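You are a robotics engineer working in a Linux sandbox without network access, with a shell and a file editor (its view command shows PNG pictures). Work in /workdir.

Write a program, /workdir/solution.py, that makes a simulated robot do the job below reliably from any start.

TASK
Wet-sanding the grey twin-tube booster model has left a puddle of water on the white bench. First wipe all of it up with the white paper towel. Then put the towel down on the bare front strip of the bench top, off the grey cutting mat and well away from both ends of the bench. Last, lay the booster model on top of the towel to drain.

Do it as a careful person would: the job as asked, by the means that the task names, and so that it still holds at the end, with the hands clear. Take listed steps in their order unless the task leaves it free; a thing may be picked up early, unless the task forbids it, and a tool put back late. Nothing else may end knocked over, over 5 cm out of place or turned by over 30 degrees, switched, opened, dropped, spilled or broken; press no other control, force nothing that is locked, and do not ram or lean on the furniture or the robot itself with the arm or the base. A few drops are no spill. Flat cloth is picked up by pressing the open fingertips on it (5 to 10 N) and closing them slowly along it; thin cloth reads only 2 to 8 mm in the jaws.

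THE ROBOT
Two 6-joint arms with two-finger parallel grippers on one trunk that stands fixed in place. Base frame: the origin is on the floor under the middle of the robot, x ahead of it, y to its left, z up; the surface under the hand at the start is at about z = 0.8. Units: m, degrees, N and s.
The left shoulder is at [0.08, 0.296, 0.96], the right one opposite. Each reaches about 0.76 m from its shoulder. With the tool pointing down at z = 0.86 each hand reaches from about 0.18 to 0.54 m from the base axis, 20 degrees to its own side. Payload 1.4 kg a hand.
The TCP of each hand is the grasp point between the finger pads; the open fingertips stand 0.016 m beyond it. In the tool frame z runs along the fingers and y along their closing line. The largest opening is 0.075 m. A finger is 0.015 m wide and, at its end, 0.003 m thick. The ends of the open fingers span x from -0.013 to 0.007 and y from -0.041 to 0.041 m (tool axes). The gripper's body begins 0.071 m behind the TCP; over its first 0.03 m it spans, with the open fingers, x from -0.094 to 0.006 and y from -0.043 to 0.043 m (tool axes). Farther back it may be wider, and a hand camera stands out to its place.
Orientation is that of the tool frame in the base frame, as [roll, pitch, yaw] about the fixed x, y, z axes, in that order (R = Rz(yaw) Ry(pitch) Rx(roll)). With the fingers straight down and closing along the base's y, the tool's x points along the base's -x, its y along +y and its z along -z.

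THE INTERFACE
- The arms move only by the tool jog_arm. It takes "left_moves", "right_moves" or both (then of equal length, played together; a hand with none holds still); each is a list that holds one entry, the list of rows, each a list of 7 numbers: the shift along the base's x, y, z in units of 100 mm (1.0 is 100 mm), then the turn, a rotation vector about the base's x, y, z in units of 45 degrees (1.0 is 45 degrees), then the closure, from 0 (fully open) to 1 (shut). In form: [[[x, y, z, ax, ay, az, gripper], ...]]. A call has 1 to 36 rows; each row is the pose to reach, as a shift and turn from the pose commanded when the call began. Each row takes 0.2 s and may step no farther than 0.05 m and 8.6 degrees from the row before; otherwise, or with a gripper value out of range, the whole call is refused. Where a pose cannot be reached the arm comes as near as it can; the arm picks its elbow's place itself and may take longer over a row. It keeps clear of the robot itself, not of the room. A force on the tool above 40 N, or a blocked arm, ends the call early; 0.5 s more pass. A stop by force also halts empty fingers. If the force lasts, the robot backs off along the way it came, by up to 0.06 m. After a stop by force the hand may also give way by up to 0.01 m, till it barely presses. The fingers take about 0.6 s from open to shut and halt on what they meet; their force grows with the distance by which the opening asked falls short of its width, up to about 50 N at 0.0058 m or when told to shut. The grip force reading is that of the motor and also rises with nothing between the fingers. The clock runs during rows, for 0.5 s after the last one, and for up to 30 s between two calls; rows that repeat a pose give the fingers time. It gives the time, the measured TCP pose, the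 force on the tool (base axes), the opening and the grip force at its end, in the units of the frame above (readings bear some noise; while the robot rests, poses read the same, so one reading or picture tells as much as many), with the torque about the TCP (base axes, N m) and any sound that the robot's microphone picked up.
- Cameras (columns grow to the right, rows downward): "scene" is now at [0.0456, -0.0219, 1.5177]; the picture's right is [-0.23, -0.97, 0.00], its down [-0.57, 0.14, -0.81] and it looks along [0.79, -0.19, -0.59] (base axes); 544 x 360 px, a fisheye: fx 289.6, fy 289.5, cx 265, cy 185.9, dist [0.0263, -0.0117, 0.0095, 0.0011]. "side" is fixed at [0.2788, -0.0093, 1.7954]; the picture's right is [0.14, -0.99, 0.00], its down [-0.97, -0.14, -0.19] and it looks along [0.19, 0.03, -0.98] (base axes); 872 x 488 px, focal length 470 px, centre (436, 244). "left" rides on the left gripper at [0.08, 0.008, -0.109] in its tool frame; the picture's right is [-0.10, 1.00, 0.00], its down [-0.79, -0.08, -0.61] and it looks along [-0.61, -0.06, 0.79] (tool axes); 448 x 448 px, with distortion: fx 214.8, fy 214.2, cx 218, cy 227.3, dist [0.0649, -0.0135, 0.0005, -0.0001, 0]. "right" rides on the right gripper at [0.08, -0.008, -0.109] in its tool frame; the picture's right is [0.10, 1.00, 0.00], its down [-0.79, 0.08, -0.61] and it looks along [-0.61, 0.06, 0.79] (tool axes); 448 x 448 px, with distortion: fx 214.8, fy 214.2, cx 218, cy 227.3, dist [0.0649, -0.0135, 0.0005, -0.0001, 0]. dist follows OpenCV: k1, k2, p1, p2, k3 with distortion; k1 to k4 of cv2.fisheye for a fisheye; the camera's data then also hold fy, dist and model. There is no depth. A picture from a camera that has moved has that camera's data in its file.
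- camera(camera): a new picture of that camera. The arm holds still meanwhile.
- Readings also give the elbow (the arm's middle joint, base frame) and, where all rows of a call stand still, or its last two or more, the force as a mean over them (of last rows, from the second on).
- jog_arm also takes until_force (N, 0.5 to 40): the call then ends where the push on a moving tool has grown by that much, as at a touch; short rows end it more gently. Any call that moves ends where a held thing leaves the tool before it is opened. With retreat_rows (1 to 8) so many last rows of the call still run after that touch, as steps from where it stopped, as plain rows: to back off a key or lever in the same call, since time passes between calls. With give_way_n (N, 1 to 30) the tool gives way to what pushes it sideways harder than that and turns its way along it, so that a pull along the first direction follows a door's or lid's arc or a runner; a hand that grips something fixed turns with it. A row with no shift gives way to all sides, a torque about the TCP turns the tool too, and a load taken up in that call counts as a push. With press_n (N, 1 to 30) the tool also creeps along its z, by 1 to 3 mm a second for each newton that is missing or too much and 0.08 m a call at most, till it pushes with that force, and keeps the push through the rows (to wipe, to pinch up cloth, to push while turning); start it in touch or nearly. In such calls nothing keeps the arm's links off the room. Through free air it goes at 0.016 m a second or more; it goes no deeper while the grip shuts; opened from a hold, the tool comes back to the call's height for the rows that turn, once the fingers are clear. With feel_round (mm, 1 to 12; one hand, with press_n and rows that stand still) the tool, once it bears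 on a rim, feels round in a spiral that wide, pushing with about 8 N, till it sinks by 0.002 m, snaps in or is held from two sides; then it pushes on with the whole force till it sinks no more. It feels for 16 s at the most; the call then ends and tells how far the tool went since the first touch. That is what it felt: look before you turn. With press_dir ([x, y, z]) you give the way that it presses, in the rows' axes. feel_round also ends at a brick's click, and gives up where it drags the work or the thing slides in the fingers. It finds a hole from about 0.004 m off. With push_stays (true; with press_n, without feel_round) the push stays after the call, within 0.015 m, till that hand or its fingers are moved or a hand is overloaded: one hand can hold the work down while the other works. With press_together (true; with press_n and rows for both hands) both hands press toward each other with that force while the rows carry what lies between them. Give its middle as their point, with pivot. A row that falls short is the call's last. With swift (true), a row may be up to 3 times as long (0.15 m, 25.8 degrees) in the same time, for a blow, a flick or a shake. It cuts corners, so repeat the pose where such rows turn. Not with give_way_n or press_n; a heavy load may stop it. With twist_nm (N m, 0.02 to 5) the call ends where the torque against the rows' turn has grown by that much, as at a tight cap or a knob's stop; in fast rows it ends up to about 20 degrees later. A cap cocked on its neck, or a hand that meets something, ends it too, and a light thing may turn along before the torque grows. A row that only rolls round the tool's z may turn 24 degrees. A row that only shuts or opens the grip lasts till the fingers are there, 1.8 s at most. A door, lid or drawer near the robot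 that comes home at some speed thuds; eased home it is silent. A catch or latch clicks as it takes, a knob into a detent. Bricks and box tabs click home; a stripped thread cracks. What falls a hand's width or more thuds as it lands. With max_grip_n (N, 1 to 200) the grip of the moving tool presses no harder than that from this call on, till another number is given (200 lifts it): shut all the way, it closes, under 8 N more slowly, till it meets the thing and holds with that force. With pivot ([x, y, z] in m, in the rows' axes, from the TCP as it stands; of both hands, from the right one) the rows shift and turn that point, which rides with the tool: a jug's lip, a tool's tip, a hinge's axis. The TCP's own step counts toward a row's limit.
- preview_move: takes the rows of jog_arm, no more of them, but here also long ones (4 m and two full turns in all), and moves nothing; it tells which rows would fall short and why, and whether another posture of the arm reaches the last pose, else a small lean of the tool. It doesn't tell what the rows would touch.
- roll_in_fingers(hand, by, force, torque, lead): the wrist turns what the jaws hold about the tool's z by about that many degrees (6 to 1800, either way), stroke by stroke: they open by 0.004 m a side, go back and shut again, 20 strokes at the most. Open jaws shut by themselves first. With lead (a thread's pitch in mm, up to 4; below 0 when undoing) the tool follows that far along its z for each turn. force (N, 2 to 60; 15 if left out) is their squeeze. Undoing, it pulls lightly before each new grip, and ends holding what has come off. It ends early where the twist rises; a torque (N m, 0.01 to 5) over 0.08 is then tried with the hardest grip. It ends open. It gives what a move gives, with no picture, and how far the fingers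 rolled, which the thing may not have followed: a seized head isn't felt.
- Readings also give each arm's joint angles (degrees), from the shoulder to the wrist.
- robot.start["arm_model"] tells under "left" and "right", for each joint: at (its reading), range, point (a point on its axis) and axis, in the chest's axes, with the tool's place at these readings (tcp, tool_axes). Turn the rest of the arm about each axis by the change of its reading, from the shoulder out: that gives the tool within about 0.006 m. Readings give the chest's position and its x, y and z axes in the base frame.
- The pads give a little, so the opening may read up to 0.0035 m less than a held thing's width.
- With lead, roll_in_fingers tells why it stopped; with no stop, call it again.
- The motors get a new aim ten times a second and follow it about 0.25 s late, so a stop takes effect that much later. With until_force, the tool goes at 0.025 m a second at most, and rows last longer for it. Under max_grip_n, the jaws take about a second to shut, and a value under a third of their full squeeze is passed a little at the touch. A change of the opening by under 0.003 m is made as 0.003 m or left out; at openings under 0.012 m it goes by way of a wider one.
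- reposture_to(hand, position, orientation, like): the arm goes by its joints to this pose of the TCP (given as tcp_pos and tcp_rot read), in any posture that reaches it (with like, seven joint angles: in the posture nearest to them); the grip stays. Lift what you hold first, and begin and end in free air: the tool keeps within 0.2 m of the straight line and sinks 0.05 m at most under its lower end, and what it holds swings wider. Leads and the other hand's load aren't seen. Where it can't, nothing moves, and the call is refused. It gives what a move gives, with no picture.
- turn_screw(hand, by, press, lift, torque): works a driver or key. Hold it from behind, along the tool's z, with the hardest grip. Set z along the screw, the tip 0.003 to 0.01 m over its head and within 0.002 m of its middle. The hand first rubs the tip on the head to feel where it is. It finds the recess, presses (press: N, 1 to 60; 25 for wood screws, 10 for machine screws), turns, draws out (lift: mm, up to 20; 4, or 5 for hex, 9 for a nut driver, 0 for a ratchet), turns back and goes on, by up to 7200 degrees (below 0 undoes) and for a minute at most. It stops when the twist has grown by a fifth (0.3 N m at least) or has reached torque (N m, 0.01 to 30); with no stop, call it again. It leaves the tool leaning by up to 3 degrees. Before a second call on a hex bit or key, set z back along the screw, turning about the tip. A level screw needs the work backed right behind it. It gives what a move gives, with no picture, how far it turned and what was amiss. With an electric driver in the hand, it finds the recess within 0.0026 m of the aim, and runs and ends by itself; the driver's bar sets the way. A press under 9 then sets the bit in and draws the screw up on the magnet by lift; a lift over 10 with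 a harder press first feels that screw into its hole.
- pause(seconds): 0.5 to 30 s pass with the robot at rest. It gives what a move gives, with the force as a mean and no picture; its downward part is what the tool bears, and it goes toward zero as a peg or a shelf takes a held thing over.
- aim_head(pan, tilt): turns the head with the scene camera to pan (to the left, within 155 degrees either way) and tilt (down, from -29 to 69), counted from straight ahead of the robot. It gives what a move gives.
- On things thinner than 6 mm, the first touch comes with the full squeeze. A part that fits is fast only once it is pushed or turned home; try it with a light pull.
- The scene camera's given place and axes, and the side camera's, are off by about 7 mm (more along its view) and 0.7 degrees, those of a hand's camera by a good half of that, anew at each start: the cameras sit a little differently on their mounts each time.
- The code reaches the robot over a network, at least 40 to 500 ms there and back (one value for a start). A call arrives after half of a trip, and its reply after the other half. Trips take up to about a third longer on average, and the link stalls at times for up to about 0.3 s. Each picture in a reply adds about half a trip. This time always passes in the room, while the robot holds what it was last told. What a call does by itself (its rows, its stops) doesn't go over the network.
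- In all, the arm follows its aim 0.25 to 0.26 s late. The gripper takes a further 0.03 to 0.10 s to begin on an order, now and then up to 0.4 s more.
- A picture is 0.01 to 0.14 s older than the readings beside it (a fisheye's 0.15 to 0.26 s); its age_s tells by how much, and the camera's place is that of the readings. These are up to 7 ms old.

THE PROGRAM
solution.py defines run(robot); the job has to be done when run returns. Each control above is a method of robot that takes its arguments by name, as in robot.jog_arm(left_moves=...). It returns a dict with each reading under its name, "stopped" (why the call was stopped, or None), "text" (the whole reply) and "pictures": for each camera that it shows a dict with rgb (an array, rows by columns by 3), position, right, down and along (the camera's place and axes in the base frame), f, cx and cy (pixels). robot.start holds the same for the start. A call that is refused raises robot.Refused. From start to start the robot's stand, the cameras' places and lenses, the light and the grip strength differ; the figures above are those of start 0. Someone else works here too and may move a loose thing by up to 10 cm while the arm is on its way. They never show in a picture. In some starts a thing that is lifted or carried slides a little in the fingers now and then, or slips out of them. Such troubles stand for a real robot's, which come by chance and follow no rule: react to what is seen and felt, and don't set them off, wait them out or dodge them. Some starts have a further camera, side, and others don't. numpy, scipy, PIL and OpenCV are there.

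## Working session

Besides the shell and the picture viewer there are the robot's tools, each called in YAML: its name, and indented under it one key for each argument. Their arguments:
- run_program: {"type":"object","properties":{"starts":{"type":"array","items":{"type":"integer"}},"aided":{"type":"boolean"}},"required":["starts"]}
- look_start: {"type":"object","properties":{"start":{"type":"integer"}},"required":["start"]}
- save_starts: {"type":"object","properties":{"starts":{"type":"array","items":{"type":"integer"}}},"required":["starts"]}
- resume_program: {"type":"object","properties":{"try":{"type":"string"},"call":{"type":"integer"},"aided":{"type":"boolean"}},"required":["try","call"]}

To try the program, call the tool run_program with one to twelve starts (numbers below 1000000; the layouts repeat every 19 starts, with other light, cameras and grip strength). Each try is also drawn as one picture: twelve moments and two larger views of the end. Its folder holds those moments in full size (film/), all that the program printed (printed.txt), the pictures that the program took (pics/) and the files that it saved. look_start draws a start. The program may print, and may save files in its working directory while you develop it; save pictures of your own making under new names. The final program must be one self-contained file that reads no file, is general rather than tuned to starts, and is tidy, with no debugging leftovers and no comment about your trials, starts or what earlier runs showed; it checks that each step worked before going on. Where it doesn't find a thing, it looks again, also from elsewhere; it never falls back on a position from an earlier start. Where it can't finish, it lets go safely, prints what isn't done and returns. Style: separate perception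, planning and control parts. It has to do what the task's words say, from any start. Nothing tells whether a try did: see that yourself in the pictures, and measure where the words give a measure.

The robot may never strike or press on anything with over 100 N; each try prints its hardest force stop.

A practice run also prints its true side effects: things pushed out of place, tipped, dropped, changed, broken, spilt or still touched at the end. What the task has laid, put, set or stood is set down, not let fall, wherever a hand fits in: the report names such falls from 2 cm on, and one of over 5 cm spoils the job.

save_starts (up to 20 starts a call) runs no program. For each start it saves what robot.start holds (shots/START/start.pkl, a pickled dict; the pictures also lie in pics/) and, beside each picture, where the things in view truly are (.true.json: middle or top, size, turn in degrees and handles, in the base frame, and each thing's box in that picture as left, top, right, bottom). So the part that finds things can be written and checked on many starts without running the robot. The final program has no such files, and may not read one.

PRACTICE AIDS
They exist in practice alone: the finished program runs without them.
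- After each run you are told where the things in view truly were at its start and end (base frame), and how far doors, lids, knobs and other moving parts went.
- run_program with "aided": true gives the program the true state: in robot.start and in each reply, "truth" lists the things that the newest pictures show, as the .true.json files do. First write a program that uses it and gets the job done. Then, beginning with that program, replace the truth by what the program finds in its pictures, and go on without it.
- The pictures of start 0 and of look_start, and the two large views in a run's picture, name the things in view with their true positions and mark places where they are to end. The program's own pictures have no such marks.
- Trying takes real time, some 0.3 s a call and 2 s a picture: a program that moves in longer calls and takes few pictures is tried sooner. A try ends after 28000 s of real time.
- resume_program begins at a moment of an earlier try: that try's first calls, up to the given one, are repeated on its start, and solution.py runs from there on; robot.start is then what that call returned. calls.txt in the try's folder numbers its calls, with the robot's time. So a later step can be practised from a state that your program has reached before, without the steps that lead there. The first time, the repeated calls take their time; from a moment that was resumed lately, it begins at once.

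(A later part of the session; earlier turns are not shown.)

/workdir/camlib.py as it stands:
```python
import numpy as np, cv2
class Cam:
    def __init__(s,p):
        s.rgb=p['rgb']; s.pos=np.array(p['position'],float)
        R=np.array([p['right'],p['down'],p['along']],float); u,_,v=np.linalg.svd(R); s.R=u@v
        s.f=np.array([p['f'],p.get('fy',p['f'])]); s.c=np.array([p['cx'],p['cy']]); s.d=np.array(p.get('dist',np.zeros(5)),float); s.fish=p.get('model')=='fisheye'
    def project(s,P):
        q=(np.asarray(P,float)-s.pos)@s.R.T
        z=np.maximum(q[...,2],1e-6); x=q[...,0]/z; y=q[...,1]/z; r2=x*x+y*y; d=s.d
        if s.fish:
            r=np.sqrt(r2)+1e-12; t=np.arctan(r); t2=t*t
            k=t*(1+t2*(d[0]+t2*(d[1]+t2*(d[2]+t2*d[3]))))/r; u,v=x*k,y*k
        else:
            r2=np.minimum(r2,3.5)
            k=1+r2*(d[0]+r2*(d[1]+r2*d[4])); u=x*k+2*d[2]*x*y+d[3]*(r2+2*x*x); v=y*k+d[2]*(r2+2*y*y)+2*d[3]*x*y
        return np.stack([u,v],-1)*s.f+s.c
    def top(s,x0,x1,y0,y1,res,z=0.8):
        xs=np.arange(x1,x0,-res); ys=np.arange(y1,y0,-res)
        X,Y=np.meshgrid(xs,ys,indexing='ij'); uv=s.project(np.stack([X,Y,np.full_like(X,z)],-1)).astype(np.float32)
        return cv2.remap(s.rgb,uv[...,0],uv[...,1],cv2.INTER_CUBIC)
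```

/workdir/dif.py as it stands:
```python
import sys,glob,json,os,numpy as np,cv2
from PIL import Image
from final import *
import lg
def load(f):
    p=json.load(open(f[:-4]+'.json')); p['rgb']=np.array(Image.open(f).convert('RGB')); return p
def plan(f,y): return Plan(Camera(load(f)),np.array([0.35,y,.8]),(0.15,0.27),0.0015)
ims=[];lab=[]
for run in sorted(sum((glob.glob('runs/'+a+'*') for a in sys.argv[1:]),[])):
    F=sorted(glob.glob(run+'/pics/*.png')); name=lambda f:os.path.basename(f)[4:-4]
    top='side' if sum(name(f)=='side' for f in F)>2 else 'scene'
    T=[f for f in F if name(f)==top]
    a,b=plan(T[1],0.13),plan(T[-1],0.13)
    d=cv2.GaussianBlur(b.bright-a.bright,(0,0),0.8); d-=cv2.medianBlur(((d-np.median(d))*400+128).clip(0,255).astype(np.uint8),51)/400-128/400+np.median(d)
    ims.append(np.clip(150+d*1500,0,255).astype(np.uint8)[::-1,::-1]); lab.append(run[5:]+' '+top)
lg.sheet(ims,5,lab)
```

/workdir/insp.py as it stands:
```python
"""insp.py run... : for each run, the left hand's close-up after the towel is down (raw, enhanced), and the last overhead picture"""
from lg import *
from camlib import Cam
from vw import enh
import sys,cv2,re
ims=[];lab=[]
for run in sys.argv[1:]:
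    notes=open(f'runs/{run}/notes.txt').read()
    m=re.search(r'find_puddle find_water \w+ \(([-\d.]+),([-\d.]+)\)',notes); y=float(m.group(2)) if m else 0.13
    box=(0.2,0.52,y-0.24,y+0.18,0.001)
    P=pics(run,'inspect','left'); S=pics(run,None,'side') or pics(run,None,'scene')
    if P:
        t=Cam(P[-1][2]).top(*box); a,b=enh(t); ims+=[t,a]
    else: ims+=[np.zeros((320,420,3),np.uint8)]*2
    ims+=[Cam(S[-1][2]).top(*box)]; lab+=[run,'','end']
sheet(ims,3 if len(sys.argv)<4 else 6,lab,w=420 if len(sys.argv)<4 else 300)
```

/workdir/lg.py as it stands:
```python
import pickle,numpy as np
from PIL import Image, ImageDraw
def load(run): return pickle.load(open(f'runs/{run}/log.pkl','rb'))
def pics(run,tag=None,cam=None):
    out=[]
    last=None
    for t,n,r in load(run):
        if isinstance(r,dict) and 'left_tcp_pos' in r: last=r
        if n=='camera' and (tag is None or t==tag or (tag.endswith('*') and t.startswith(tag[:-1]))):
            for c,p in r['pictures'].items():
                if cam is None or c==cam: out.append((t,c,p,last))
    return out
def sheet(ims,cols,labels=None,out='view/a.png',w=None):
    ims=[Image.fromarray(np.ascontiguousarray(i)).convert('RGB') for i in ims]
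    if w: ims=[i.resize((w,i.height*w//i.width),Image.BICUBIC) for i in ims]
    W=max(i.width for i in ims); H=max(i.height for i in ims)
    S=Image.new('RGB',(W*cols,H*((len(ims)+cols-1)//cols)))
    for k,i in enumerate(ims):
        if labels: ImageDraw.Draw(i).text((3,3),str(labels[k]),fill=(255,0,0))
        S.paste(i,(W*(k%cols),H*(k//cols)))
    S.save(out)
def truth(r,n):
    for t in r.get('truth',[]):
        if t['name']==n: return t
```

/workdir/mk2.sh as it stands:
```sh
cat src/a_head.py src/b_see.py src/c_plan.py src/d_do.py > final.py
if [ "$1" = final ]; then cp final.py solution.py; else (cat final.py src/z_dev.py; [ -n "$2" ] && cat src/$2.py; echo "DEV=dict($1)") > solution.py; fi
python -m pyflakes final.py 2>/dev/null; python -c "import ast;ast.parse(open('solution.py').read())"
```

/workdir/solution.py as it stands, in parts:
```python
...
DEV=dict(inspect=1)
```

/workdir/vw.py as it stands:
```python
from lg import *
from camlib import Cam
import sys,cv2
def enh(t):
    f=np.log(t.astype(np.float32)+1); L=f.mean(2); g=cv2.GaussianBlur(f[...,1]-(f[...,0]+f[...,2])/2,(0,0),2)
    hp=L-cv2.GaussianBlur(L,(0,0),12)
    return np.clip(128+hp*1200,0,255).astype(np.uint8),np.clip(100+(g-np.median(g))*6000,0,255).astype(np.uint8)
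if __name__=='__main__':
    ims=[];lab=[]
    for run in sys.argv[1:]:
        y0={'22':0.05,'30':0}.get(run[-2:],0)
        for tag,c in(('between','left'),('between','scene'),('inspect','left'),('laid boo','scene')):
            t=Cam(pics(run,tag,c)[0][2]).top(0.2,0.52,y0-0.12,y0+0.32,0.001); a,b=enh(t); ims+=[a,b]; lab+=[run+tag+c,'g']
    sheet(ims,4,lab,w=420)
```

```bash
cd /workdir && grep "CUT\|find_drops" runs/052*/notes.txt | sed 's/runs\///;s/\/notes.txt:/ /' | cut -c1-220; python dif.py 052; cp view/a.png view/b.png; python insp.py 052_start302 052_start106 052_start207 052_start126 052_start304 052_start310
```

```text
052_start106 50 129.7 wipe find_drops hand 9e-06
052_start106 51 129.7 wipe find_drops hand 0.0
052_start126 52 110.5 wipe find_drops hand 0.0
052_start126 56 127.0 put_towel_down CUT None ["right hand out of reach, approached as far as the arm can: row 1 (row 1: the arm can't take that pose from this posture; short by 0.0 m and 3.0 degrees)"]
052_start207 56 115.5 wipe find_drops hand 4.2999999999999995e-05
052_start207 57 115.5 wipe find_drops hand 0.0
052_start302 56 113.3 wipe find_drops hand 0.0
052_start304 45 115.5 wipe CUT None ["right hand out of reach, approached as far as the arm can: row 5 (row 5: the arm can't take that pose from this posture; short by 0.003 m and 0.0 degrees)"]
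052_start304 51 135.8 wipe find_drops hand 0.0
052_start310 54 121.4 wipe find_drops hand 0.0
```

View /workdir/view/b.png

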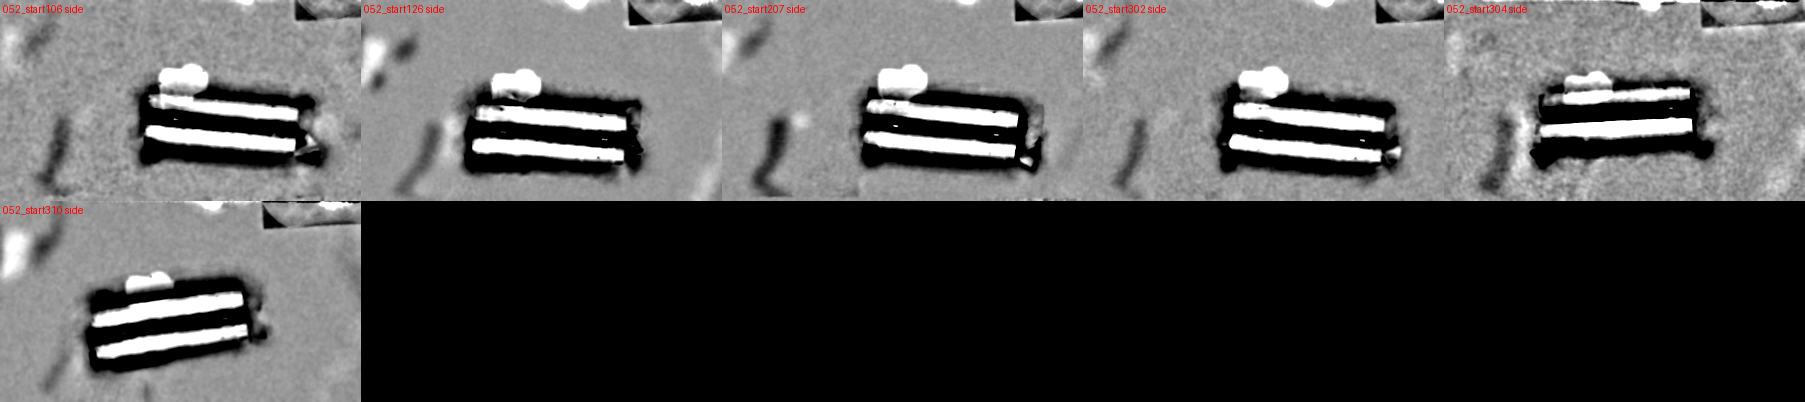

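View /workdir/view/a.png

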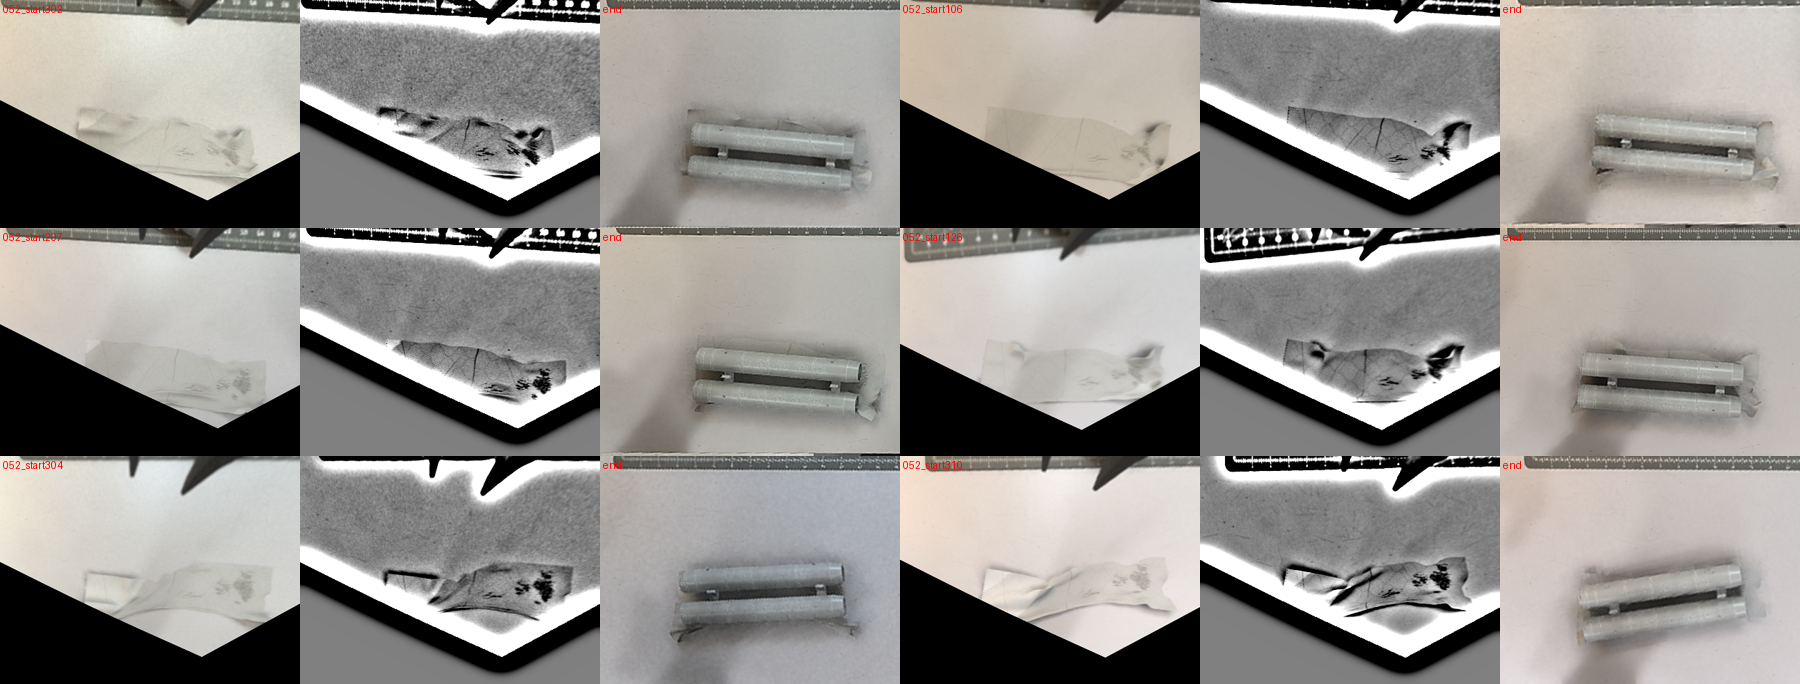

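```bash
cd /workdir && sh mk2.sh final && grep -c "DEV" solution.py; md5sum solution.py
```

```text
0
e6d4f998545a1c31e671c3a074828f5f  solution.py
```

run_program:
  starts: [312,313,314,315,316,317,318,319,320,321,322,323]

```text
start 312: the program ran to its end; ended at 187 s after 89 calls; force stops 0; side effects: none; picture: runs/053_start312/film.png
truly, at the start (base frame, m): paper towel middle [0.61, -0.11, 0.802], its own corners [[0.475, -0.196, 0.803], [0.754, -0.179, 0.803], [0.745, -0.024, 0.802], [0.466, -0.041, 0.803]], 100% lying open; bench front top [0.345, 0.0, 0.8], turned -90.0 degrees; twin booster model middle [0.603, 0.097, 0.818], turned -126.0 degrees; display base middle [0.58, -0.275, 0.81], turned -90.0 degrees; unpainted model wing middle [0.55, 0.425, 0.802], turned -95.0 degrees; black clamp handle middle [0.625, 0.355, 0.807], turned to -0.0 degrees (shut 0.0, open 40.0); curled sandpaper middle [0.66, 0.073, 0.804], its own corners [[0.66, 0.102, 0.802], [0.634, 0.062, 0.802], [0.661, 0.045, 0.802], [0.687, 0.085, 0.802]], 100% lying open; spring clamp middle [0.637, 0.367, 0.807], turned -52.0 degrees; cutting mat middle [0.672, 0.051, 0.801], turned -90.0 degrees
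truly, at the end (base frame, m): paper towel middle [0.31, 0.076, 0.801], its own corners [[0.383, -0.048, 0.8], [0.319, 0.199, 0.8], [0.264, 0.194, 0.8], [0.276, -0.06, 0.8]], 50% lying open; bench front top [0.345, 0.0, 0.8], turned -90.0 degrees; twin booster model middle [0.31, 0.08, 0.817], turned -81.0 degrees; stirring stick middle [0.515, 0.52, 0.801], turned -87.0 degrees; unpainted model wing middle [0.55, 0.425, 0.802], turned -95.0 degrees; vice jaw middle [0.282, -0.79, 0.85], slid to 0.0 (shut 0.0, open 0.08); booth fan switch middle [0.604, -0.486, 0.831], turned to -13.0 degrees (shut -13.0, open 13.0); coarse sanding stick middle [0.575, 0.57, 0.804], turned -93.0 degrees; round brush middle [0.601, -0.394, 0.804], turned 4.0 degrees; fine brush middle [0.61, -0.427, 0.804], turned 7.0 degrees; wide brush middle [0.593, -0.366, 0.804], turned 1.0 degrees; paint shaker cord middle [0.466, 0.754, 0.807]; display base middle [0.58, -0.275, 0.81], turned -90.0 degrees; paint shaker plug middle [0.35, 0.853, 0.88], turned 0.0 degrees; black clamp handle middle [0.625, 0.355, 0.807], turned to -0.0 degrees (shut 0.0, open 40.0); spring clamp middle [0.637, 0.367, 0.807], turned -52.0 degrees
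truly, parts that move: black clamp handle turns from 0 (shut) to 40 (open) degrees: -0 at the start, -0 to -0 on the way, -0 at the end; vice jaw slides from 0 (shut) to 80 (open) mm: 0 at the start, 0 to 0 on the way, 0 at the end; vice screw bar turns from 0 (shut) to 200 (open) degrees: 0 at the start, 0 to 0 on the way, 0 at the end; booth fan switch turns from -13 (shut) to 13 (open) degrees: -13 at the start, -13 to -13 on the way, -13 at the end; booth light switch turns from -13 (shut) to 13 (open) degrees: -13 at the start, -13 to -13 on the way, -13 at the end; shaker switch turns from -13 (shut) to 13 (open) degrees: -13 at the start, -13 to -13 on the way, -13 at the end
Done.

start 313: the program ran to its end; ended at 181 s after 83 calls; force stops 0; side effects: none; picture: runs/053_start313/film.png
truly, at the start (base frame, m): paper towel middle [0.61, -0.06, 0.802], its own corners [[0.475, -0.146, 0.803], [0.754, -0.129, 0.803], [0.745, 0.026, 0.802], [0.466, 0.009, 0.803]], 100% lying open; bench front top [0.345, 0.05, 0.8], turned -90.0 degrees; twin booster model middle [0.603, 0.146, 0.818], turned -126.0 degrees; display base middle [0.58, -0.225, 0.81], turned -90.0 degrees; curled sandpaper middle [0.66, 0.123, 0.804], its own corners [[0.66, 0.152, 0.802], [0.634, 0.112, 0.802], [0.661, 0.094, 0.802], [0.687, 0.135, 0.802]], 100% lying open; cutting mat middle [0.672, 0.101, 0.801], turned -90.0 degrees; unpainted model wing middle [0.55, 0.475, 0.802], turned -95.0 degrees; wide brush middle [0.593, -0.317, 0.804], turned 1.0 degrees; black clamp handle middle [0.625, 0.405, 0.807], turned to -0.0 degrees (shut 0.0, open 40.0)
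truly, at the end (base frame, m): paper towel middle [0.299, 0.132, 0.802], its own corners [[0.36, -0.001, 0.8], [0.359, 0.263, 0.801], [0.253, 0.263, 0.8], [0.265, 0.005, 0.8]], 54% lying open; bench front top [0.345, 0.05, 0.8], turned -90.0 degrees; twin booster model middle [0.311, 0.132, 0.817], turned -89.0 degrees; vice jaw middle [0.282, -0.74, 0.85], slid to 0.0 (shut 0.0, open 0.08); vice screw bar middle [0.195, -0.74, 0.846], turned to 0.0 degrees (shut 0.0, open 200.0); stirring stick middle [0.515, 0.57, 0.801], turned -87.0 degrees; unpainted model wing middle [0.55, 0.475, 0.802], turned -95.0 degrees; booth fan switch middle [0.604, -0.436, 0.831], turned to -13.0 degrees (shut -13.0, open 13.0); booth light switch middle [0.604, -0.464, 0.831], turned to -13.0 degrees (shut -13.0, open 13.0); fine brush middle [0.61, -0.377, 0.804], turned 7.0 degrees; round brush middle [0.601, -0.344, 0.804], turned 4.0 degrees; coarse sanding stick middle [0.575, 0.62, 0.804], turned -93.0 degrees; wide brush middle [0.593, -0.317, 0.804], turned 1.0 degrees; black clamp handle middle [0.625, 0.405, 0.807], turned to -0.0 degrees (shut 0.0, open 40.0); spring clamp middle [0.637, 0.417, 0.807], turned -52.0 degrees; display base middle [0.58, -0.225, 0.81], turned -90.0 degrees
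truly, parts that move: black clamp handle turns from 0 (shut) to 40 (open) degrees: -0 at the start, -0 to -0 on the way, -0 at the end; vice jaw slides from 0 (shut) to 80 (open) mm: 0 at the start, 0 to 0 on the way, 0 at the end; vice screw bar turns from 0 (shut) to 200 (open) degrees: 0 at the start, 0 to 0 on the way, 0 at the end; booth fan switch turns from -13 (shut) to 13 (open) degrees: -13 at the start, -13 to -13 on the way, -13 at the end; booth light switch turns from -13 (shut) to 13 (open) degrees: -13 at the start, -13 to -13 on the way, -13 at the end; shaker switch turns from -13 (shut) to 13 (open) degrees: -13 at the start, -13 to -13 on the way, -13 at the end
Done.

start 314: the program ran to its end; ended at 192 s after 105 calls; force stops 0; side effects: none; picture: runs/053_start314/film.png
truly, at the start (base frame, m): paper towel middle [0.61, -0.16, 0.802], its own corners [[0.475, -0.246, 0.803], [0.754, -0.229, 0.803], [0.745, -0.074, 0.802], [0.466, -0.091, 0.803]], 100% lying open; bench front top [0.345, -0.05, 0.8], turned -90.0 degrees; twin booster model middle [0.603, 0.046, 0.818], turned -126.0 degrees; display base middle [0.58, -0.325, 0.81], turned -90.0 degrees; unpainted model wing middle [0.55, 0.375, 0.802], turned -95.0 degrees; black clamp handle middle [0.625, 0.305, 0.807], turned to -0.0 degrees (shut 0.0, open 40.0); curled sandpaper middle [0.66, 0.023, 0.804], its own corners [[0.66, 0.052, 0.802], [0.634, 0.012, 0.802], [0.661, -0.006, 0.802], [0.687, 0.035, 0.802]], 100% lying open; spring clamp middle [0.637, 0.317, 0.807], turned -52.0 degrees; flat sandpaper middle [0.656, 0.301, 0.8], its own corners [[0.629, 0.316, 0.8], [0.651, 0.271, 0.8], [0.682, 0.286, 0.8], [0.66, 0.331, 0.8]], 100% lying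 open; wide brush middle [0.593, -0.417, 0.804], turned 1.0 degrees; cutting mat middle [0.672, 0.001, 0.801], turned -90.0 degrees; stirring stick middle [0.515, 0.47, 0.801], turned -87.0 degrees
truly, at the end (base frame, m): paper towel middle [0.303, 0.014, 0.801], its own corners [[0.361, -0.09, 0.8], [0.356, 0.143, 0.814], [0.253, 0.134, 0.8], [0.255, -0.105, 0.812]], 51% lying open; bench front top [0.345, -0.05, 0.8], turned -90.0 degrees; twin booster model middle [0.306, 0.03, 0.817], turned -93.0 degrees; stirring stick middle [0.515, 0.47, 0.801], turned -87.0 degrees; unpainted model wing middle [0.55, 0.375, 0.802], turned -95.0 degrees; paint shaker plug middle [0.35, 0.803, 0.88], turned 0.0 degrees; paint shaker cord middle [0.466, 0.704, 0.807]; coarse sanding stick middle [0.575, 0.52, 0.804], turned -93.0 degrees; wide brush middle [0.593, -0.417, 0.804], turned 1.0 degrees; display base middle [0.58, -0.325, 0.81], turned -90.0 degrees; round brush middle [0.601, -0.444, 0.804], turned 4.0 degrees; booth fan switch middle [0.604, -0.536, 0.831], turned to -13.0 degrees (shut -13.0, open 13.0); shaker switch middle [0.598, 0.566, 0.832], turned to -13.0 degrees (shut -13.0, open 13.0); fine brush middle [0.61, -0.477, 0.804], turned 7.0 degrees; booth light switch middle [0.604, -0.564, 0.831], turned to -13.0 degrees (shut -13.0, open 13.0); reflector lamp plug middle [0.465, 0.803, 0.88], turned 0.0 degrees
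truly, parts that move: black clamp handle turns from 0 (shut) to 40 (open) degrees: -0 at the start, -0 to -0 on the way, -0 at the end; booth fan switch turns from -13 (shut) to 13 (open) degrees: -13 at the start, -13 to -13 on the way, -13 at the end; shaker switch turns from -13 (shut) to 13 (open) degrees: -13 at the start, -13 to -13 on the way, -13 at the end; booth light switch turns from -13 (shut) to 13 (open) degrees: -13 at the start, -13 to -13 on the way, -13 at the end; vice jaw slides from 0 (shut) to 80 (open) mm: 0 at the start, 0 to 0 on the way, 0 at the end; vice screw bar turns from 0 (shut) to 200 (open) degrees: 0 at the start, 0 to 0 on the way, 0 at the end
Done.

start 315: the program ran to its end; ended at 182 s after 82 calls; force stops 0; side effects: none; picture: runs/053_start315/film.png
truly, at the start (base frame, m): paper towel middle [0.61, -0.11, 0.802], its own corners [[0.475, -0.196, 0.803], [0.754, -0.179, 0.803], [0.745, -0.024, 0.802], [0.466, -0.041, 0.803]], 100% lying open; bench front top [0.345, 0.0, 0.8], turned -90.0 degrees; twin booster model middle [0.603, 0.096, 0.818], turned -126.0 degrees; display base middle [0.58, -0.275, 0.81], turned -90.0 degrees; wide brush middle [0.593, -0.367, 0.804], turned 1.0 degrees; curled sandpaper middle [0.66, 0.073, 0.804], its own corners [[0.66, 0.102, 0.802], [0.634, 0.062, 0.802], [0.661, 0.044, 0.802], [0.687, 0.085, 0.802]], 100% lying open; round brush middle [0.601, -0.394, 0.804], turned 4.0 degrees; unpainted model wing middle [0.55, 0.425, 0.802], turned -95.0 degrees; cutting mat middle [0.672, 0.051, 0.801], turned -90.0 degrees; black clamp handle middle [0.625, 0.355, 0.807], turned to -0.0 degrees (shut 0.0, open 40.0)
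truly, at the end (base frame, m): paper towel middle [0.309, 0.051, 0.801], its own corners [[0.36, -0.083, 0.8], [0.365, 0.175, 0.8], [0.262, 0.179, 0.8], [0.258, -0.052, 0.806]], 49% lying open; bench front top [0.345, 0.0, 0.8], turned -90.0 degrees; twin booster model middle [0.311, 0.056, 0.817], turned -91.0 degrees; stirring stick middle [0.515, 0.52, 0.801], turned -87.0 degrees; unpainted model wing middle [0.55, 0.425, 0.802], turned -95.0 degrees; booth fan switch middle [0.604, -0.486, 0.831], turned to -13.0 degrees (shut -13.0, open 13.0); coarse sanding stick middle [0.575, 0.57, 0.804], turned -93.0 degrees; round brush middle [0.601, -0.394, 0.804], turned 4.0 degrees; fine brush middle [0.61, -0.427, 0.804], turned 7.0 degrees; wide brush middle [0.593, -0.367, 0.804], turned 1.0 degrees; display base middle [0.58, -0.275, 0.81], turned -90.0 degrees; paint shaker cord middle [0.466, 0.754, 0.807]; paint shaker plug middle [0.35, 0.853, 0.88], turned 0.0 degrees; black clamp handle middle [0.625, 0.355, 0.807], turned to -0.0 degrees (shut 0.0, open 40.0); spring clamp middle [0.637, 0.367, 0.807], turned -52.0 degrees
truly, parts that move: black clamp handle turns from 0 (shut) to 40 (open) degrees: -0 at the start, -0 to -0 on the way, -0 at the end; vice jaw slides from 0 (shut) to 80 (open) mm: 0 at the start, 0 to 0 on the way, 0 at the end; vice screw bar turns from 0 (shut) to 200 (open) degrees: 0 at the start, 0 to 0 on the way, 0 at the end; booth fan switch turns from -13 (shut) to 13 (open) degrees: -13 at the start, -13 to -13 on the way, -13 at the end; booth light switch turns from -13 (shut) to 13 (open) degrees: -13 at the start, -13 to -13 on the way, -13 at the end; shaker switch turns from -13 (shut) to 13 (open) degrees: -13 at the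 start, -13 to -13 on the way, -13 at the end
Done.

start 316: the program ran to its end; ended at 214 s after 93 calls; force stops 0; side effects: none; picture: runs/053_start316/film.png
truly, at the start (base frame, m): paper towel middle [0.61, -0.06, 0.802], its own corners [[0.475, -0.146, 0.803], [0.754, -0.129, 0.803], [0.745, 0.026, 0.802], [0.466, 0.009, 0.803]], 100% lying open; bench front top [0.345, 0.05, 0.8], turned -90.0 degrees; twin booster model middle [0.603, 0.146, 0.818], turned -126.0 degrees; display base middle [0.58, -0.225, 0.81], turned -90.0 degrees; curled sandpaper middle [0.66, 0.123, 0.804], its own corners [[0.66, 0.152, 0.802], [0.634, 0.112, 0.802], [0.661, 0.094, 0.802], [0.687, 0.135, 0.802]], 100% lying open; cutting mat middle [0.672, 0.101, 0.801], turned -90.0 degrees
truly, at the end (base frame, m): paper towel middle [0.308, 0.122, 0.801], its own corners [[0.371, 0.011, 0.8], [0.36, 0.245, 0.8], [0.275, 0.261, 0.8], [0.258, 0.009, 0.815]], 51% lying open; bench front top [0.345, 0.05, 0.8], turned -90.0 degrees; twin booster model middle [0.309, 0.128, 0.817], turned -91.0 degrees; vice jaw middle [0.282, -0.74, 0.85], slid to 0.0 (shut 0.0, open 0.08); vice screw bar middle [0.195, -0.74, 0.846], turned to 0.0 degrees (shut 0.0, open 200.0); stirring stick middle [0.515, 0.57, 0.801], turned -87.0 degrees; unpainted model wing middle [0.55, 0.475, 0.802], turned -95.0 degrees; booth fan switch middle [0.604, -0.436, 0.831], turned to -13.0 degrees (shut -13.0, open 13.0); fine brush middle [0.61, -0.377, 0.804], turned 7.0 degrees; round brush middle [0.601, -0.344, 0.804], turned 4.0 degrees; coarse sanding stick middle [0.575, 0.62, 0.804], turned -93.0 degrees; wide brush middle [0.593, -0.317, 0.804], turned 1.0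 degrees; black clamp handle middle [0.625, 0.405, 0.807], turned to -0.0 degrees (shut 0.0, open 40.0); spring clamp middle [0.637, 0.417, 0.807], turned -52.0 degrees; display base middle [0.58, -0.225, 0.81], turned -90.0 degrees
truly, parts that move: vice jaw slides from 0 (shut) to 80 (open) mm: 0 at the start, 0 to 0 on the way, 0 at the end; vice screw bar turns from 0 (shut) to 200 (open) degrees: 0 at the start, 0 to 0 on the way, 0 at the end; booth fan switch turns from -13 (shut) to 13 (open) degrees: -13 at the start, -13 to -13 on the way, -13 at the end; booth light switch turns from -13 (shut) to 13 (open) degrees: -13 at the start, -13 to -13 on the way, -13 at the end; black clamp handle turns from 0 (shut) to 40 (open) degrees: -0 at the start, -0 to -0 on the way, -0 at the end; shaker switch turns from -13 (shut) to 13 (open) degrees: -13 at the start, -13 to -13 on the way, -13 at the end
Done.

start 317: the program ran to its end; ended at 259 s after 131 calls; force stops 0; side effects: none; picture: runs/053_start317/film.png
truly, at the start (base frame, m): paper towel middle [0.61, -0.16, 0.802], its own corners [[0.475, -0.246, 0.803], [0.754, -0.229, 0.803], [0.745, -0.074, 0.802], [0.466, -0.091, 0.803]], 100% lying open; bench front top [0.345, -0.05, 0.8], turned -90.0 degrees; twin booster model middle [0.603, 0.046, 0.818], turned -126.0 degrees; display base middle [0.58, -0.325, 0.81], turned -90.0 degrees; wide brush middle [0.593, -0.417, 0.804], turned 1.0 degrees; curled sandpaper middle [0.66, 0.023, 0.804], its own corners [[0.66, 0.052, 0.802], [0.634, 0.012, 0.802], [0.661, -0.006, 0.802], [0.687, 0.035, 0.802]], 100% lying open
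truly, at the end (base frame, m): paper towel middle [0.297, 0.016, 0.802], its own corners [[0.341, -0.07, 0.8], [0.269, 0.122, 0.801], [0.291, 0.132, 0.803], [0.262, -0.102, 0.803]], 22% lying open; bench front top [0.345, -0.05, 0.8], turned -90.0 degrees; twin booster model middle [0.305, 0.031, 0.817], turned -90.0 degrees; stirring stick middle [0.515, 0.47, 0.801], turned -87.0 degrees; unpainted model wing middle [0.55, 0.375, 0.802], turned -95.0 degrees; paint shaker plug middle [0.35, 0.803, 0.88], turned 0.0 degrees; coarse sanding stick middle [0.575, 0.52, 0.804], turned -93.0 degrees; paint shaker cord middle [0.466, 0.704, 0.807]; wide brush middle [0.593, -0.417, 0.804], turned 1.0 degrees; round brush middle [0.601, -0.444, 0.804], turned 4.0 degrees; booth fan switch middle [0.604, -0.536, 0.831], turned to -13.0 degrees (shut -13.0, open 13.0); display base middle [0.58, -0.325, 0.81], turned -90.0 degrees; fine brush middle [0.61, -0.477, 0.804], turned 7.0 degrees; vice jaw middle [0.282, -0.84, 0.85], slid to 0.0 (shut 0.0, open 0.08); vice screw bar middle [0.195, -0.84, 0.846], turned to 0.0 degrees (shut 0.0, open 200.0); black clamp handle middle [0.625, 0.305, 0.807], turned to -0.0 degrees (shut 0.0, open 40.0)
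truly, parts that move: booth fan switch turns from -13 (shut) to 13 (open) degrees: -13 at the start, -13 to -13 on the way, -13 at the end; booth light switch turns from -13 (shut) to 13 (open) degrees: -13 at the start, -13 to -13 on the way, -13 at the end; vice jaw slides from 0 (shut) to 80 (open) mm: 0 at the start, 0 to 0 on the way, 0 at the end; vice screw bar turns from 0 (shut) to 200 (open) degrees: 0 at the start, 0 to 0 on the way, 0 at the end; black clamp handle turns from 0 (shut) to 40 (open) degrees: -0 at the start, -0 to -0 on the way, -0 at the end; shaker switch turns from -13 (shut) to 13 (open) degrees: -13 at the start, -13 to -13 on the way, -13 at the end
Done.

start 318: the program ran to its end; ended at 162 s after 84 calls; force stops 0; side effects: none; picture: runs/053_start318/film.png
truly, at the start (base frame, m): paper towel middle [0.61, -0.11, 0.802], its own corners [[0.475, -0.196, 0.803], [0.754, -0.179, 0.803], [0.745, -0.024, 0.802], [0.466, -0.041, 0.803]], 100% lying open; bench front top [0.345, 0.0, 0.8], turned -90.0 degrees; twin booster model middle [0.603, 0.097, 0.818], turned -126.0 degrees; display base middle [0.58, -0.275, 0.81], turned -90.0 degrees; curled sandpaper middle [0.66, 0.073, 0.804], its own corners [[0.66, 0.102, 0.802], [0.634, 0.062, 0.802], [0.661, 0.045, 0.802], [0.687, 0.085, 0.802]], 100% lying open; unpainted model wing middle [0.55, 0.425, 0.802], turned -95.0 degrees; wide brush middle [0.593, -0.366, 0.804], turned 1.0 degrees; black clamp handle middle [0.625, 0.355, 0.807], turned to -0.0 degrees (shut 0.0, open 40.0); cutting mat middle [0.672, 0.051, 0.801], turned -90.0 degrees; spring clamp middle [0.637, 0.367, 0.807], turned -52.0 degrees; round brush middle [0.601, -0.394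, 0.804], turned 4.0 degrees
truly, at the end (base frame, m): paper towel middle [0.296, 0.064, 0.801], its own corners [[0.318, -0.066, 0.803], [0.351, 0.189, 0.801], [0.247, 0.17, 0.8], [0.25, -0.044, 0.8]], 46% lying open; bench front top [0.345, 0.0, 0.8], turned -90.0 degrees; twin booster model middle [0.302, 0.072, 0.817], turned -91.0 degrees; stirring stick middle [0.515, 0.52, 0.801], turned -87.0 degrees; unpainted model wing middle [0.55, 0.425, 0.802], turned -95.0 degrees; vice jaw middle [0.282, -0.79, 0.85], slid to 0.0 (shut 0.0, open 0.08); vice screw bar middle [0.195, -0.79, 0.846], turned to 0.0 degrees (shut 0.0, open 200.0); booth fan switch middle [0.604, -0.486, 0.831], turned to -13.0 degrees (shut -13.0, open 13.0); booth light switch middle [0.604, -0.514, 0.831], turned to -13.0 degrees (shut -13.0, open 13.0); coarse sanding stick middle [0.575, 0.57, 0.804], turned -93.0 degrees; round brush middle [0.601, -0.394, 0.804], turned 4.0 degrees; fine brush middle [0.61, -0.427, 0.804], turned 7.0 degrees; wide brush middle [0.593, -0.366, 0.804], turned 1.0 degrees; paint shaker cord middle [0.466, 0.754, 0.807]; display base middle [0.58, -0.275, 0.81], turned -90.0 degrees; paint shaker plug middle [0.35, 0.853, 0.88], turned 0.0 degrees
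truly, parts that move: black clamp handle turns from 0 (shut) to 40 (open) degrees: -0 at the start, -0 to -0 on the way, -0 at the end; vice jaw slides from 0 (shut) to 80 (open) mm: 0 at the start, 0 to 0 on the way, 0 at the end; vice screw bar turns from 0 (shut) to 200 (open) degrees: 0 at the start, 0 to 0 on the way, 0 at the end; booth fan switch turns from -13 (shut) to 13 (open) degrees: -13 at the start, -13 to -13 on the way, -13 at the end; booth light switch turns from -13 (shut) to 13 (open) degrees: -13 at the start, -13 to -13 on the way, -13 at the end; shaker switch turns from -13 (shut) to 13 (open) degrees: -13 at the start, -13 to -13 on the way, -13 at the end
Done.

start 319: the program ran to its end; ended at 162 s after 86 calls; force stops 0; side effects: none; picture: runs/053_start319/film.png
truly, at the start (base frame, m): paper towel middle [0.61, -0.16, 0.802], its own corners [[0.475, -0.246, 0.803], [0.754, -0.229, 0.803], [0.745, -0.074, 0.802], [0.466, -0.091, 0.803]], 100% lying open; bench front top [0.345, -0.05, 0.8], turned -90.0 degrees; twin booster model middle [0.603, 0.046, 0.818], turned -126.0 degrees; display base middle [0.58, -0.325, 0.81], turned -90.0 degrees; unpainted model wing middle [0.55, 0.375, 0.802], turned -95.0 degrees; black clamp handle middle [0.625, 0.305, 0.807], turned to -0.0 degrees (shut 0.0, open 40.0); curled sandpaper middle [0.66, 0.023, 0.804], its own corners [[0.66, 0.052, 0.802], [0.634, 0.012, 0.802], [0.661, -0.006, 0.802], [0.687, 0.035, 0.802]], 100% lying open; cutting mat middle [0.672, 0.001, 0.801], turned -90.0 degrees; spring clamp middle [0.637, 0.317, 0.807], turned -52.0 degrees; wide brush middle [0.593, -0.417, 0.804], turned 1.0 degrees; stirring stick middle [0.515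, 0.47, 0.801], turned -87.0 degrees
truly, at the end (base frame, m): paper towel middle [0.299, 0.024, 0.802], its own corners [[0.353, -0.111, 0.8], [0.324, 0.155, 0.812], [0.25, 0.134, 0.8], [0.26, -0.097, 0.802]], 48% lying open; bench front top [0.345, -0.05, 0.8], turned -90.0 degrees; twin booster model middle [0.299, 0.014, 0.817], turned -86.0 degrees; stirring stick middle [0.515, 0.47, 0.801], turned -87.0 degrees; unpainted model wing middle [0.55, 0.375, 0.802], turned -95.0 degrees; paint shaker plug middle [0.35, 0.803, 0.88], turned 0.0 degrees; paint shaker cord middle [0.466, 0.704, 0.807]; coarse sanding stick middle [0.575, 0.52, 0.804], turned -93.0 degrees; booth fan switch middle [0.604, -0.536, 0.831], turned to -13.0 degrees (shut -13.0, open 13.0); wide brush middle [0.593, -0.417, 0.804], turned 1.0 degrees; round brush middle [0.601, -0.444, 0.804], turned 4.0 degrees; shaker switch middle [0.598, 0.566, 0.832], turned to -13.0 degrees (shut -13.0, open 13.0); display base middle [0.58, -0.325, 0.81], turned -90.0 degrees; fine brush middle [0.61, -0.477, 0.804], turned 7.0 degrees; booth light switch middle [0.604, -0.564, 0.831], turned to -13.0 degrees (shut -13.0, open 13.0); vice jaw middle [0.282, -0.84, 0.85], slid to 0.0 (shut 0.0, open 0.08)
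truly, parts that move: black clamp handle turns from 0 (shut) to 40 (open) degrees: -0 at the start, -0 to -0 on the way, -0 at the end; booth fan switch turns from -13 (shut) to 13 (open) degrees: -13 at the start, -13 to -13 on the way, -13 at the end; shaker switch turns from -13 (shut) to 13 (open) degrees: -13 at the start, -13 to -13 on the way, -13 at the end; booth light switch turns from -13 (shut) to 13 (open) degrees: -13 at the start, -13 to -13 on the way, -13 at the end; vice jaw slides from 0 (shut) to 80 (open) mm: 0 at the start, 0 to 0 on the way, 0 at the end; vice screw bar turns from 0 (shut) to 200 (open) degrees: 0 at the start, 0 to 0 on the way, 0 at the end
Done.

start 320: the program ran to its end; ended at 174 s after 85 calls; force stops 0; side effects: none; picture: runs/053_start320/film.png
truly, at the start (base frame, m): paper towel middle [0.61, -0.11, 0.802], its own corners [[0.475, -0.196, 0.803], [0.754, -0.179, 0.803], [0.745, -0.024, 0.802], [0.466, -0.041, 0.803]], 100% lying open; bench front top [0.345, 0.0, 0.8], turned -90.0 degrees; twin booster model middle [0.603, 0.096, 0.818], turned -126.0 degrees; unpainted model wing middle [0.55, 0.425, 0.802], turned -95.0 degrees; display base middle [0.58, -0.275, 0.81], turned -90.0 degrees; black clamp handle middle [0.625, 0.355, 0.807], turned to -0.0 degrees (shut 0.0, open 40.0); curled sandpaper middle [0.66, 0.073, 0.804], its own corners [[0.66, 0.102, 0.802], [0.634, 0.062, 0.802], [0.661, 0.044, 0.802], [0.687, 0.085, 0.802]], 100% lying open; spring clamp middle [0.637, 0.367, 0.807], turned -52.0 degrees; cutting mat middle [0.672, 0.051, 0.801], turned -90.0 degrees; flat sandpaper middle [0.656, 0.351, 0.8], its own corners [[0.629, 0.366, 0.8], [0.651, 0.321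, 0.8], [0.682, 0.336, 0.8], [0.66, 0.381, 0.8]], 100% lying open
truly, at the end (base frame, m): paper towel middle [0.309, 0.073, 0.801], its own corners [[0.358, -0.041, 0.8], [0.368, 0.198, 0.801], [0.265, 0.192, 0.8], [0.26, -0.045, 0.8]], 50% lying open; bench front top [0.345, 0.0, 0.8], turned -90.0 degrees; twin booster model middle [0.317, 0.105, 0.817], turned -91.0 degrees; stirring stick middle [0.515, 0.52, 0.801], turned -87.0 degrees; unpainted model wing middle [0.55, 0.425, 0.802], turned -95.0 degrees; vice jaw middle [0.282, -0.79, 0.85], slid to 0.0 (shut 0.0, open 0.08); booth fan switch middle [0.604, -0.486, 0.831], turned to -13.0 degrees (shut -13.0, open 13.0); coarse sanding stick middle [0.575, 0.57, 0.804], turned -93.0 degrees; round brush middle [0.601, -0.394, 0.804], turned 4.0 degrees; fine brush middle [0.61, -0.427, 0.804], turned 7.0 degrees; wide brush middle [0.593, -0.367, 0.804], turned 1.0 degrees; display base middle [0.58, -0.275, 0.81], turned -90.0 degrees; paint shaker cord middle [0.466, 0.754, 0.807]; black clamp handle middle [0.625, 0.355, 0.807], turned to -0.0 degrees (shut 0.0, open 40.0); paint shaker plug middle [0.35, 0.853, 0.88], turned 0.0 degrees; spring clamp middle [0.637, 0.367, 0.807], turned -52.0 degrees
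truly, parts that move: black clamp handle turns from 0 (shut) to 40 (open) degrees: -0 at the start, -0 to -0 on the way, -0 at the end; vice jaw slides from 0 (shut) to 80 (open) mm: 0 at the start, 0 to 0 on the way, 0 at the end; vice screw bar turns from 0 (shut) to 200 (open) degrees: 0 at the start, 0 to 0 on the way, 0 at the end; booth fan switch turns from -13 (shut) to 13 (open) degrees: -13 at the start, -13 to -13 on the way, -13 at the end; booth light switch turns from -13 (shut) to 13 (open) degrees: -13 at the start, -13 to -13 on the way, -13 at the end; shaker switch turns from -13 (shut) to 13 (open) degrees: -13 at the start, -13 to -13 on the way, -13 at the end
Done.

start 321: the program ran to its end; ended at 222 s after 106 calls; force stops 0; side effects: none; picture: runs/053_start321/film.png
truly, at the start (base frame, m): paper towel middle [0.61, -0.11, 0.802], its own corners [[0.475, -0.196, 0.803], [0.754, -0.179, 0.803], [0.745, -0.024, 0.802], [0.466, -0.041, 0.803]], 100% lying open; bench front top [0.345, 0.0, 0.8], turned -90.0 degrees; twin booster model middle [0.603, 0.096, 0.818], turned -126.0 degrees; curled sandpaper middle [0.66, 0.073, 0.804], its own corners [[0.66, 0.102, 0.802], [0.634, 0.062, 0.802], [0.661, 0.044, 0.802], [0.687, 0.085, 0.802]], 100% lying open; unpainted model wing middle [0.55, 0.425, 0.802], turned -95.0 degrees; display base middle [0.58, -0.275, 0.81], turned -90.0 degrees; cutting mat middle [0.672, 0.051, 0.801], turned -90.0 degrees; black clamp handle middle [0.625, 0.355, 0.807], turned to -0.0 degrees (shut 0.0, open 40.0); spring clamp middle [0.637, 0.367, 0.807], turned -52.0 degrees
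truly, at the end (base frame, m): paper towel middle [0.295, 0.047, 0.801], its own corners [[0.332, -0.087, 0.8], [0.357, 0.172, 0.803], [0.247, 0.171, 0.812], [0.249, -0.059, 0.819]], 47% lying open; bench front top [0.345, 0.0, 0.8], turned -90.0 degrees; twin booster model middle [0.295, 0.053, 0.817], turned -92.0 degrees; stirring stick middle [0.515, 0.52, 0.801], turned -87.0 degrees; unpainted model wing middle [0.55, 0.425, 0.802], turned -95.0 degrees; booth fan switch middle [0.604, -0.486, 0.831], turned to -13.0 degrees (shut -13.0, open 13.0); booth light switch middle [0.604, -0.514, 0.831], turned to -13.0 degrees (shut -13.0, open 13.0); coarse sanding stick middle [0.575, 0.57, 0.804], turned -93.0 degrees; round brush middle [0.601, -0.394, 0.804], turned 4.0 degrees; fine brush middle [0.61, -0.427, 0.804], turned 7.0 degrees; wide brush middle [0.593, -0.367, 0.804], turned 1.0 degrees; display base middle [0.58, -0.275, 0.81], turned -90.0 degrees; paint shaker cord middle [0.466, 0.754, 0.807]; shaker switch middle [0.598, 0.616, 0.832], turned to -13.0 degrees (shut -13.0, open 13.0); paint shaker plug middle [0.35, 0.853, 0.88], turned 0.0 degrees; black clamp handle middle [0.625, 0.355, 0.807], turned to -0.0 degrees (shut 0.0, open 40.0)
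truly, parts that move: black clamp handle turns from 0 (shut) to 40 (open) degrees: -0 at the start, -0 to -0 on the way, -0 at the end; vice jaw slides from 0 (shut) to 80 (open) mm: 0 at the start, 0 to 0 on the way, 0 at the end; vice screw bar turns from 0 (shut) to 200 (open) degrees: 0 at the start, 0 to 0 on the way, 0 at the end; booth fan switch turns from -13 (shut) to 13 (open) degrees: -13 at the start, -13 to -13 on the way, -13 at the end; booth light switch turns from -13 (shut) to 13 (open) degrees: -13 at the start, -13 to -13 on the way, -13 at the end; shaker switch turns from -13 (shut) to 13 (open) degrees: -13 at the start, -13 to -13 on the way, -13 at the end
Done.

start 322: the program ran to its end; ended at 176 s after 85 calls; force stops 0; side effects: none; picture: runs/053_start322/film.png
truly, at the start (base frame, m): paper towel middle [0.61, -0.11, 0.802], its own corners [[0.475, -0.196, 0.803], [0.754, -0.179, 0.803], [0.745, -0.024, 0.802], [0.466, -0.041, 0.803]], 100% lying open; bench front top [0.345, 0.0, 0.8], turned -90.0 degrees; twin booster model middle [0.603, 0.096, 0.818], turned -126.0 degrees; display base middle [0.58, -0.275, 0.81], turned -90.0 degrees; curled sandpaper middle [0.66, 0.073, 0.804], its own corners [[0.66, 0.102, 0.802], [0.634, 0.062, 0.802], [0.661, 0.044, 0.802], [0.687, 0.085, 0.802]], 100% lying open; wide brush middle [0.593, -0.367, 0.804], turned 1.0 degrees; unpainted model wing middle [0.55, 0.425, 0.802], turned -95.0 degrees; cutting mat middle [0.672, 0.051, 0.801], turned -90.0 degrees; black clamp handle middle [0.625, 0.355, 0.807], turned to -0.0 degrees (shut 0.0, open 40.0); round brush middle [0.601, -0.394, 0.804], turned 4.0 degrees
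truly, at the end (base frame, m): paper towel middle [0.298, 0.061, 0.801], its own corners [[0.348, -0.058, 0.8], [0.356, 0.192, 0.801], [0.255, 0.181, 0.8], [0.251, -0.051, 0.807]], 50% lying open; bench front top [0.345, 0.0, 0.8], turned -90.0 degrees; twin booster model middle [0.302, 0.06, 0.817], turned -90.0 degrees; stirring stick middle [0.515, 0.52, 0.801], turned -87.0 degrees; unpainted model wing middle [0.55, 0.425, 0.802], turned -95.0 degrees; vice jaw middle [0.282, -0.79, 0.85], slid to 0.0 (shut 0.0, open 0.08); vice screw bar middle [0.195, -0.79, 0.846], turned to 0.0 degrees (shut 0.0, open 200.0); booth fan switch middle [0.604, -0.486, 0.831], turned to -13.0 degrees (shut -13.0, open 13.0); booth light switch middle [0.604, -0.514, 0.831], turned to -13.0 degrees (shut -13.0, open 13.0); coarse sanding stick middle [0.575, 0.57, 0.804], turned -93.0 degrees; round brush middle [0.601, -0.394, 0.804], turned 4.0 degrees; fine brush middle [0.61, -0.427, 0.804], turned 7.0 degrees; wide brush middle [0.593, -0.367, 0.804], turned 1.0 degrees; paint shaker cord middle [0.466, 0.754, 0.807]; paint shaker plug middle [0.35, 0.853, 0.88], turned 0.0 degrees; display base middle [0.58, -0.275, 0.81], turned -90.0 degrees
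truly, parts that move: black clamp handle turns from 0 (shut) to 40 (open) degrees: -0 at the start, -0 to -0 on the way, -0 at the end; vice jaw slides from 0 (shut) to 80 (open) mm: 0 at the start, 0 to 0 on the way, 0 at the end; vice screw bar turns from 0 (shut) to 200 (open) degrees: 0 at the start, 0 to 0 on the way, 0 at the end; booth fan switch turns from -13 (shut) to 13 (open) degrees: -13 at the start, -13 to -13 on the way, -13 at the end; booth light switch turns from -13 (shut) to 13 (open) degrees: -13 at the start, -13 to -13 on the way, -13 at the end; shaker switch turns from -13 (shut) to 13 (open) degrees: -13 at the start, -13 to -13 on the way, -13 at the end
Done.

start 323: the program ran to its end; ended at 215 s after 101 calls; force stops 0; side effects: none; picture: runs/053_start323/film.png
truly, at the start (base frame, m): paper towel middle [0.61, -0.06, 0.802], its own corners [[0.475, -0.146, 0.803], [0.754, -0.129, 0.803], [0.745, 0.026, 0.802], [0.466, 0.009, 0.803]], 100% lying open; bench front top [0.345, 0.05, 0.8], turned -90.0 degrees; twin booster model middle [0.603, 0.146, 0.818], turned -126.0 degrees; unpainted model wing middle [0.55, 0.475, 0.802], turned -95.0 degrees; display base middle [0.58, -0.225, 0.81], turned -90.0 degrees; black clamp handle middle [0.625, 0.405, 0.807], turned to -0.0 degrees (shut 0.0, open 40.0); curled sandpaper middle [0.66, 0.123, 0.804], its own corners [[0.66, 0.152, 0.802], [0.634, 0.112, 0.802], [0.661, 0.094, 0.802], [0.687, 0.135, 0.802]], 100% lying open; spring clamp middle [0.637, 0.417, 0.807], turned -52.0 degrees; flat sandpaper middle [0.656, 0.401, 0.8], its own corners [[0.629, 0.416, 0.8], [0.651, 0.371, 0.8], [0.682, 0.386, 0.8], [0.66, 0.431, 0.8]], 100% lying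 open; stirring stick middle [0.515, 0.57, 0.801], turned -87.0 degrees; cutting mat middle [0.672, 0.101, 0.801], turned -90.0 degrees
truly, at the end (base frame, m): paper towel middle [0.327, 0.119, 0.801], its own corners [[0.353, 0.008, 0.8], [0.37, 0.246, 0.809], [0.268, 0.226, 0.801], [0.287, 0.0, 0.817]], 46% lying open; bench front top [0.345, 0.05, 0.8], turned -90.0 degrees; twin booster model middle [0.33, 0.139, 0.817], turned -87.0 degrees; vice jaw middle [0.282, -0.74, 0.85], slid to 0.0 (shut 0.0, open 0.08); vice screw bar middle [0.195, -0.74, 0.846], turned to 0.0 degrees (shut 0.0, open 200.0); stirring stick middle [0.515, 0.57, 0.801], turned -87.0 degrees; unpainted model wing middle [0.55, 0.475, 0.802], turned -95.0 degrees; booth fan switch middle [0.604, -0.436, 0.831], turned to -13.0 degrees (shut -13.0, open 13.0); fine brush middle [0.61, -0.377, 0.804], turned 7.0 degrees; round brush middle [0.601, -0.344, 0.804], turned 4.0 degrees; wide brush middle [0.593, -0.317, 0.804], turned 1.0 degrees; coarse sanding stick middle [0.575, 0.62, 0.804], turned -93.0 degrees; black clamp handle middle [0.625, 0.405, 0.807], turned to -0.0 degrees (shut 0.0, open 40.0); spring clamp middle [0.637, 0.417, 0.807], turned -52.0 degrees; display base middle [0.58, -0.225, 0.81], turned -90.0 degrees
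truly, parts that move: black clamp handle turns from 0 (shut) to 40 (open) degrees: -0 at the start, -0 to -0 on the way, -0 at the end; vice jaw slides from 0 (shut) to 80 (open) mm: 0 at the start, 0 to 0 on the way, 0 at the end; vice screw bar turns from 0 (shut) to 200 (open) degrees: 0 at the start, 0 to 0 on the way, 0 at the end; booth fan switch turns from -13 (shut) to 13 (open) degrees: -13 at the start, -13 to -13 on the way, -13 at the end; booth light switch turns from -13 (shut) to 13 (open) degrees: -13 at the start, -13 to -13 on the way, -13 at the end; shaker switch turns from -13 (shut) to 13 (open) degrees: -13 at the start, -13 to -13 on the way, -13 at the end
Done.
```

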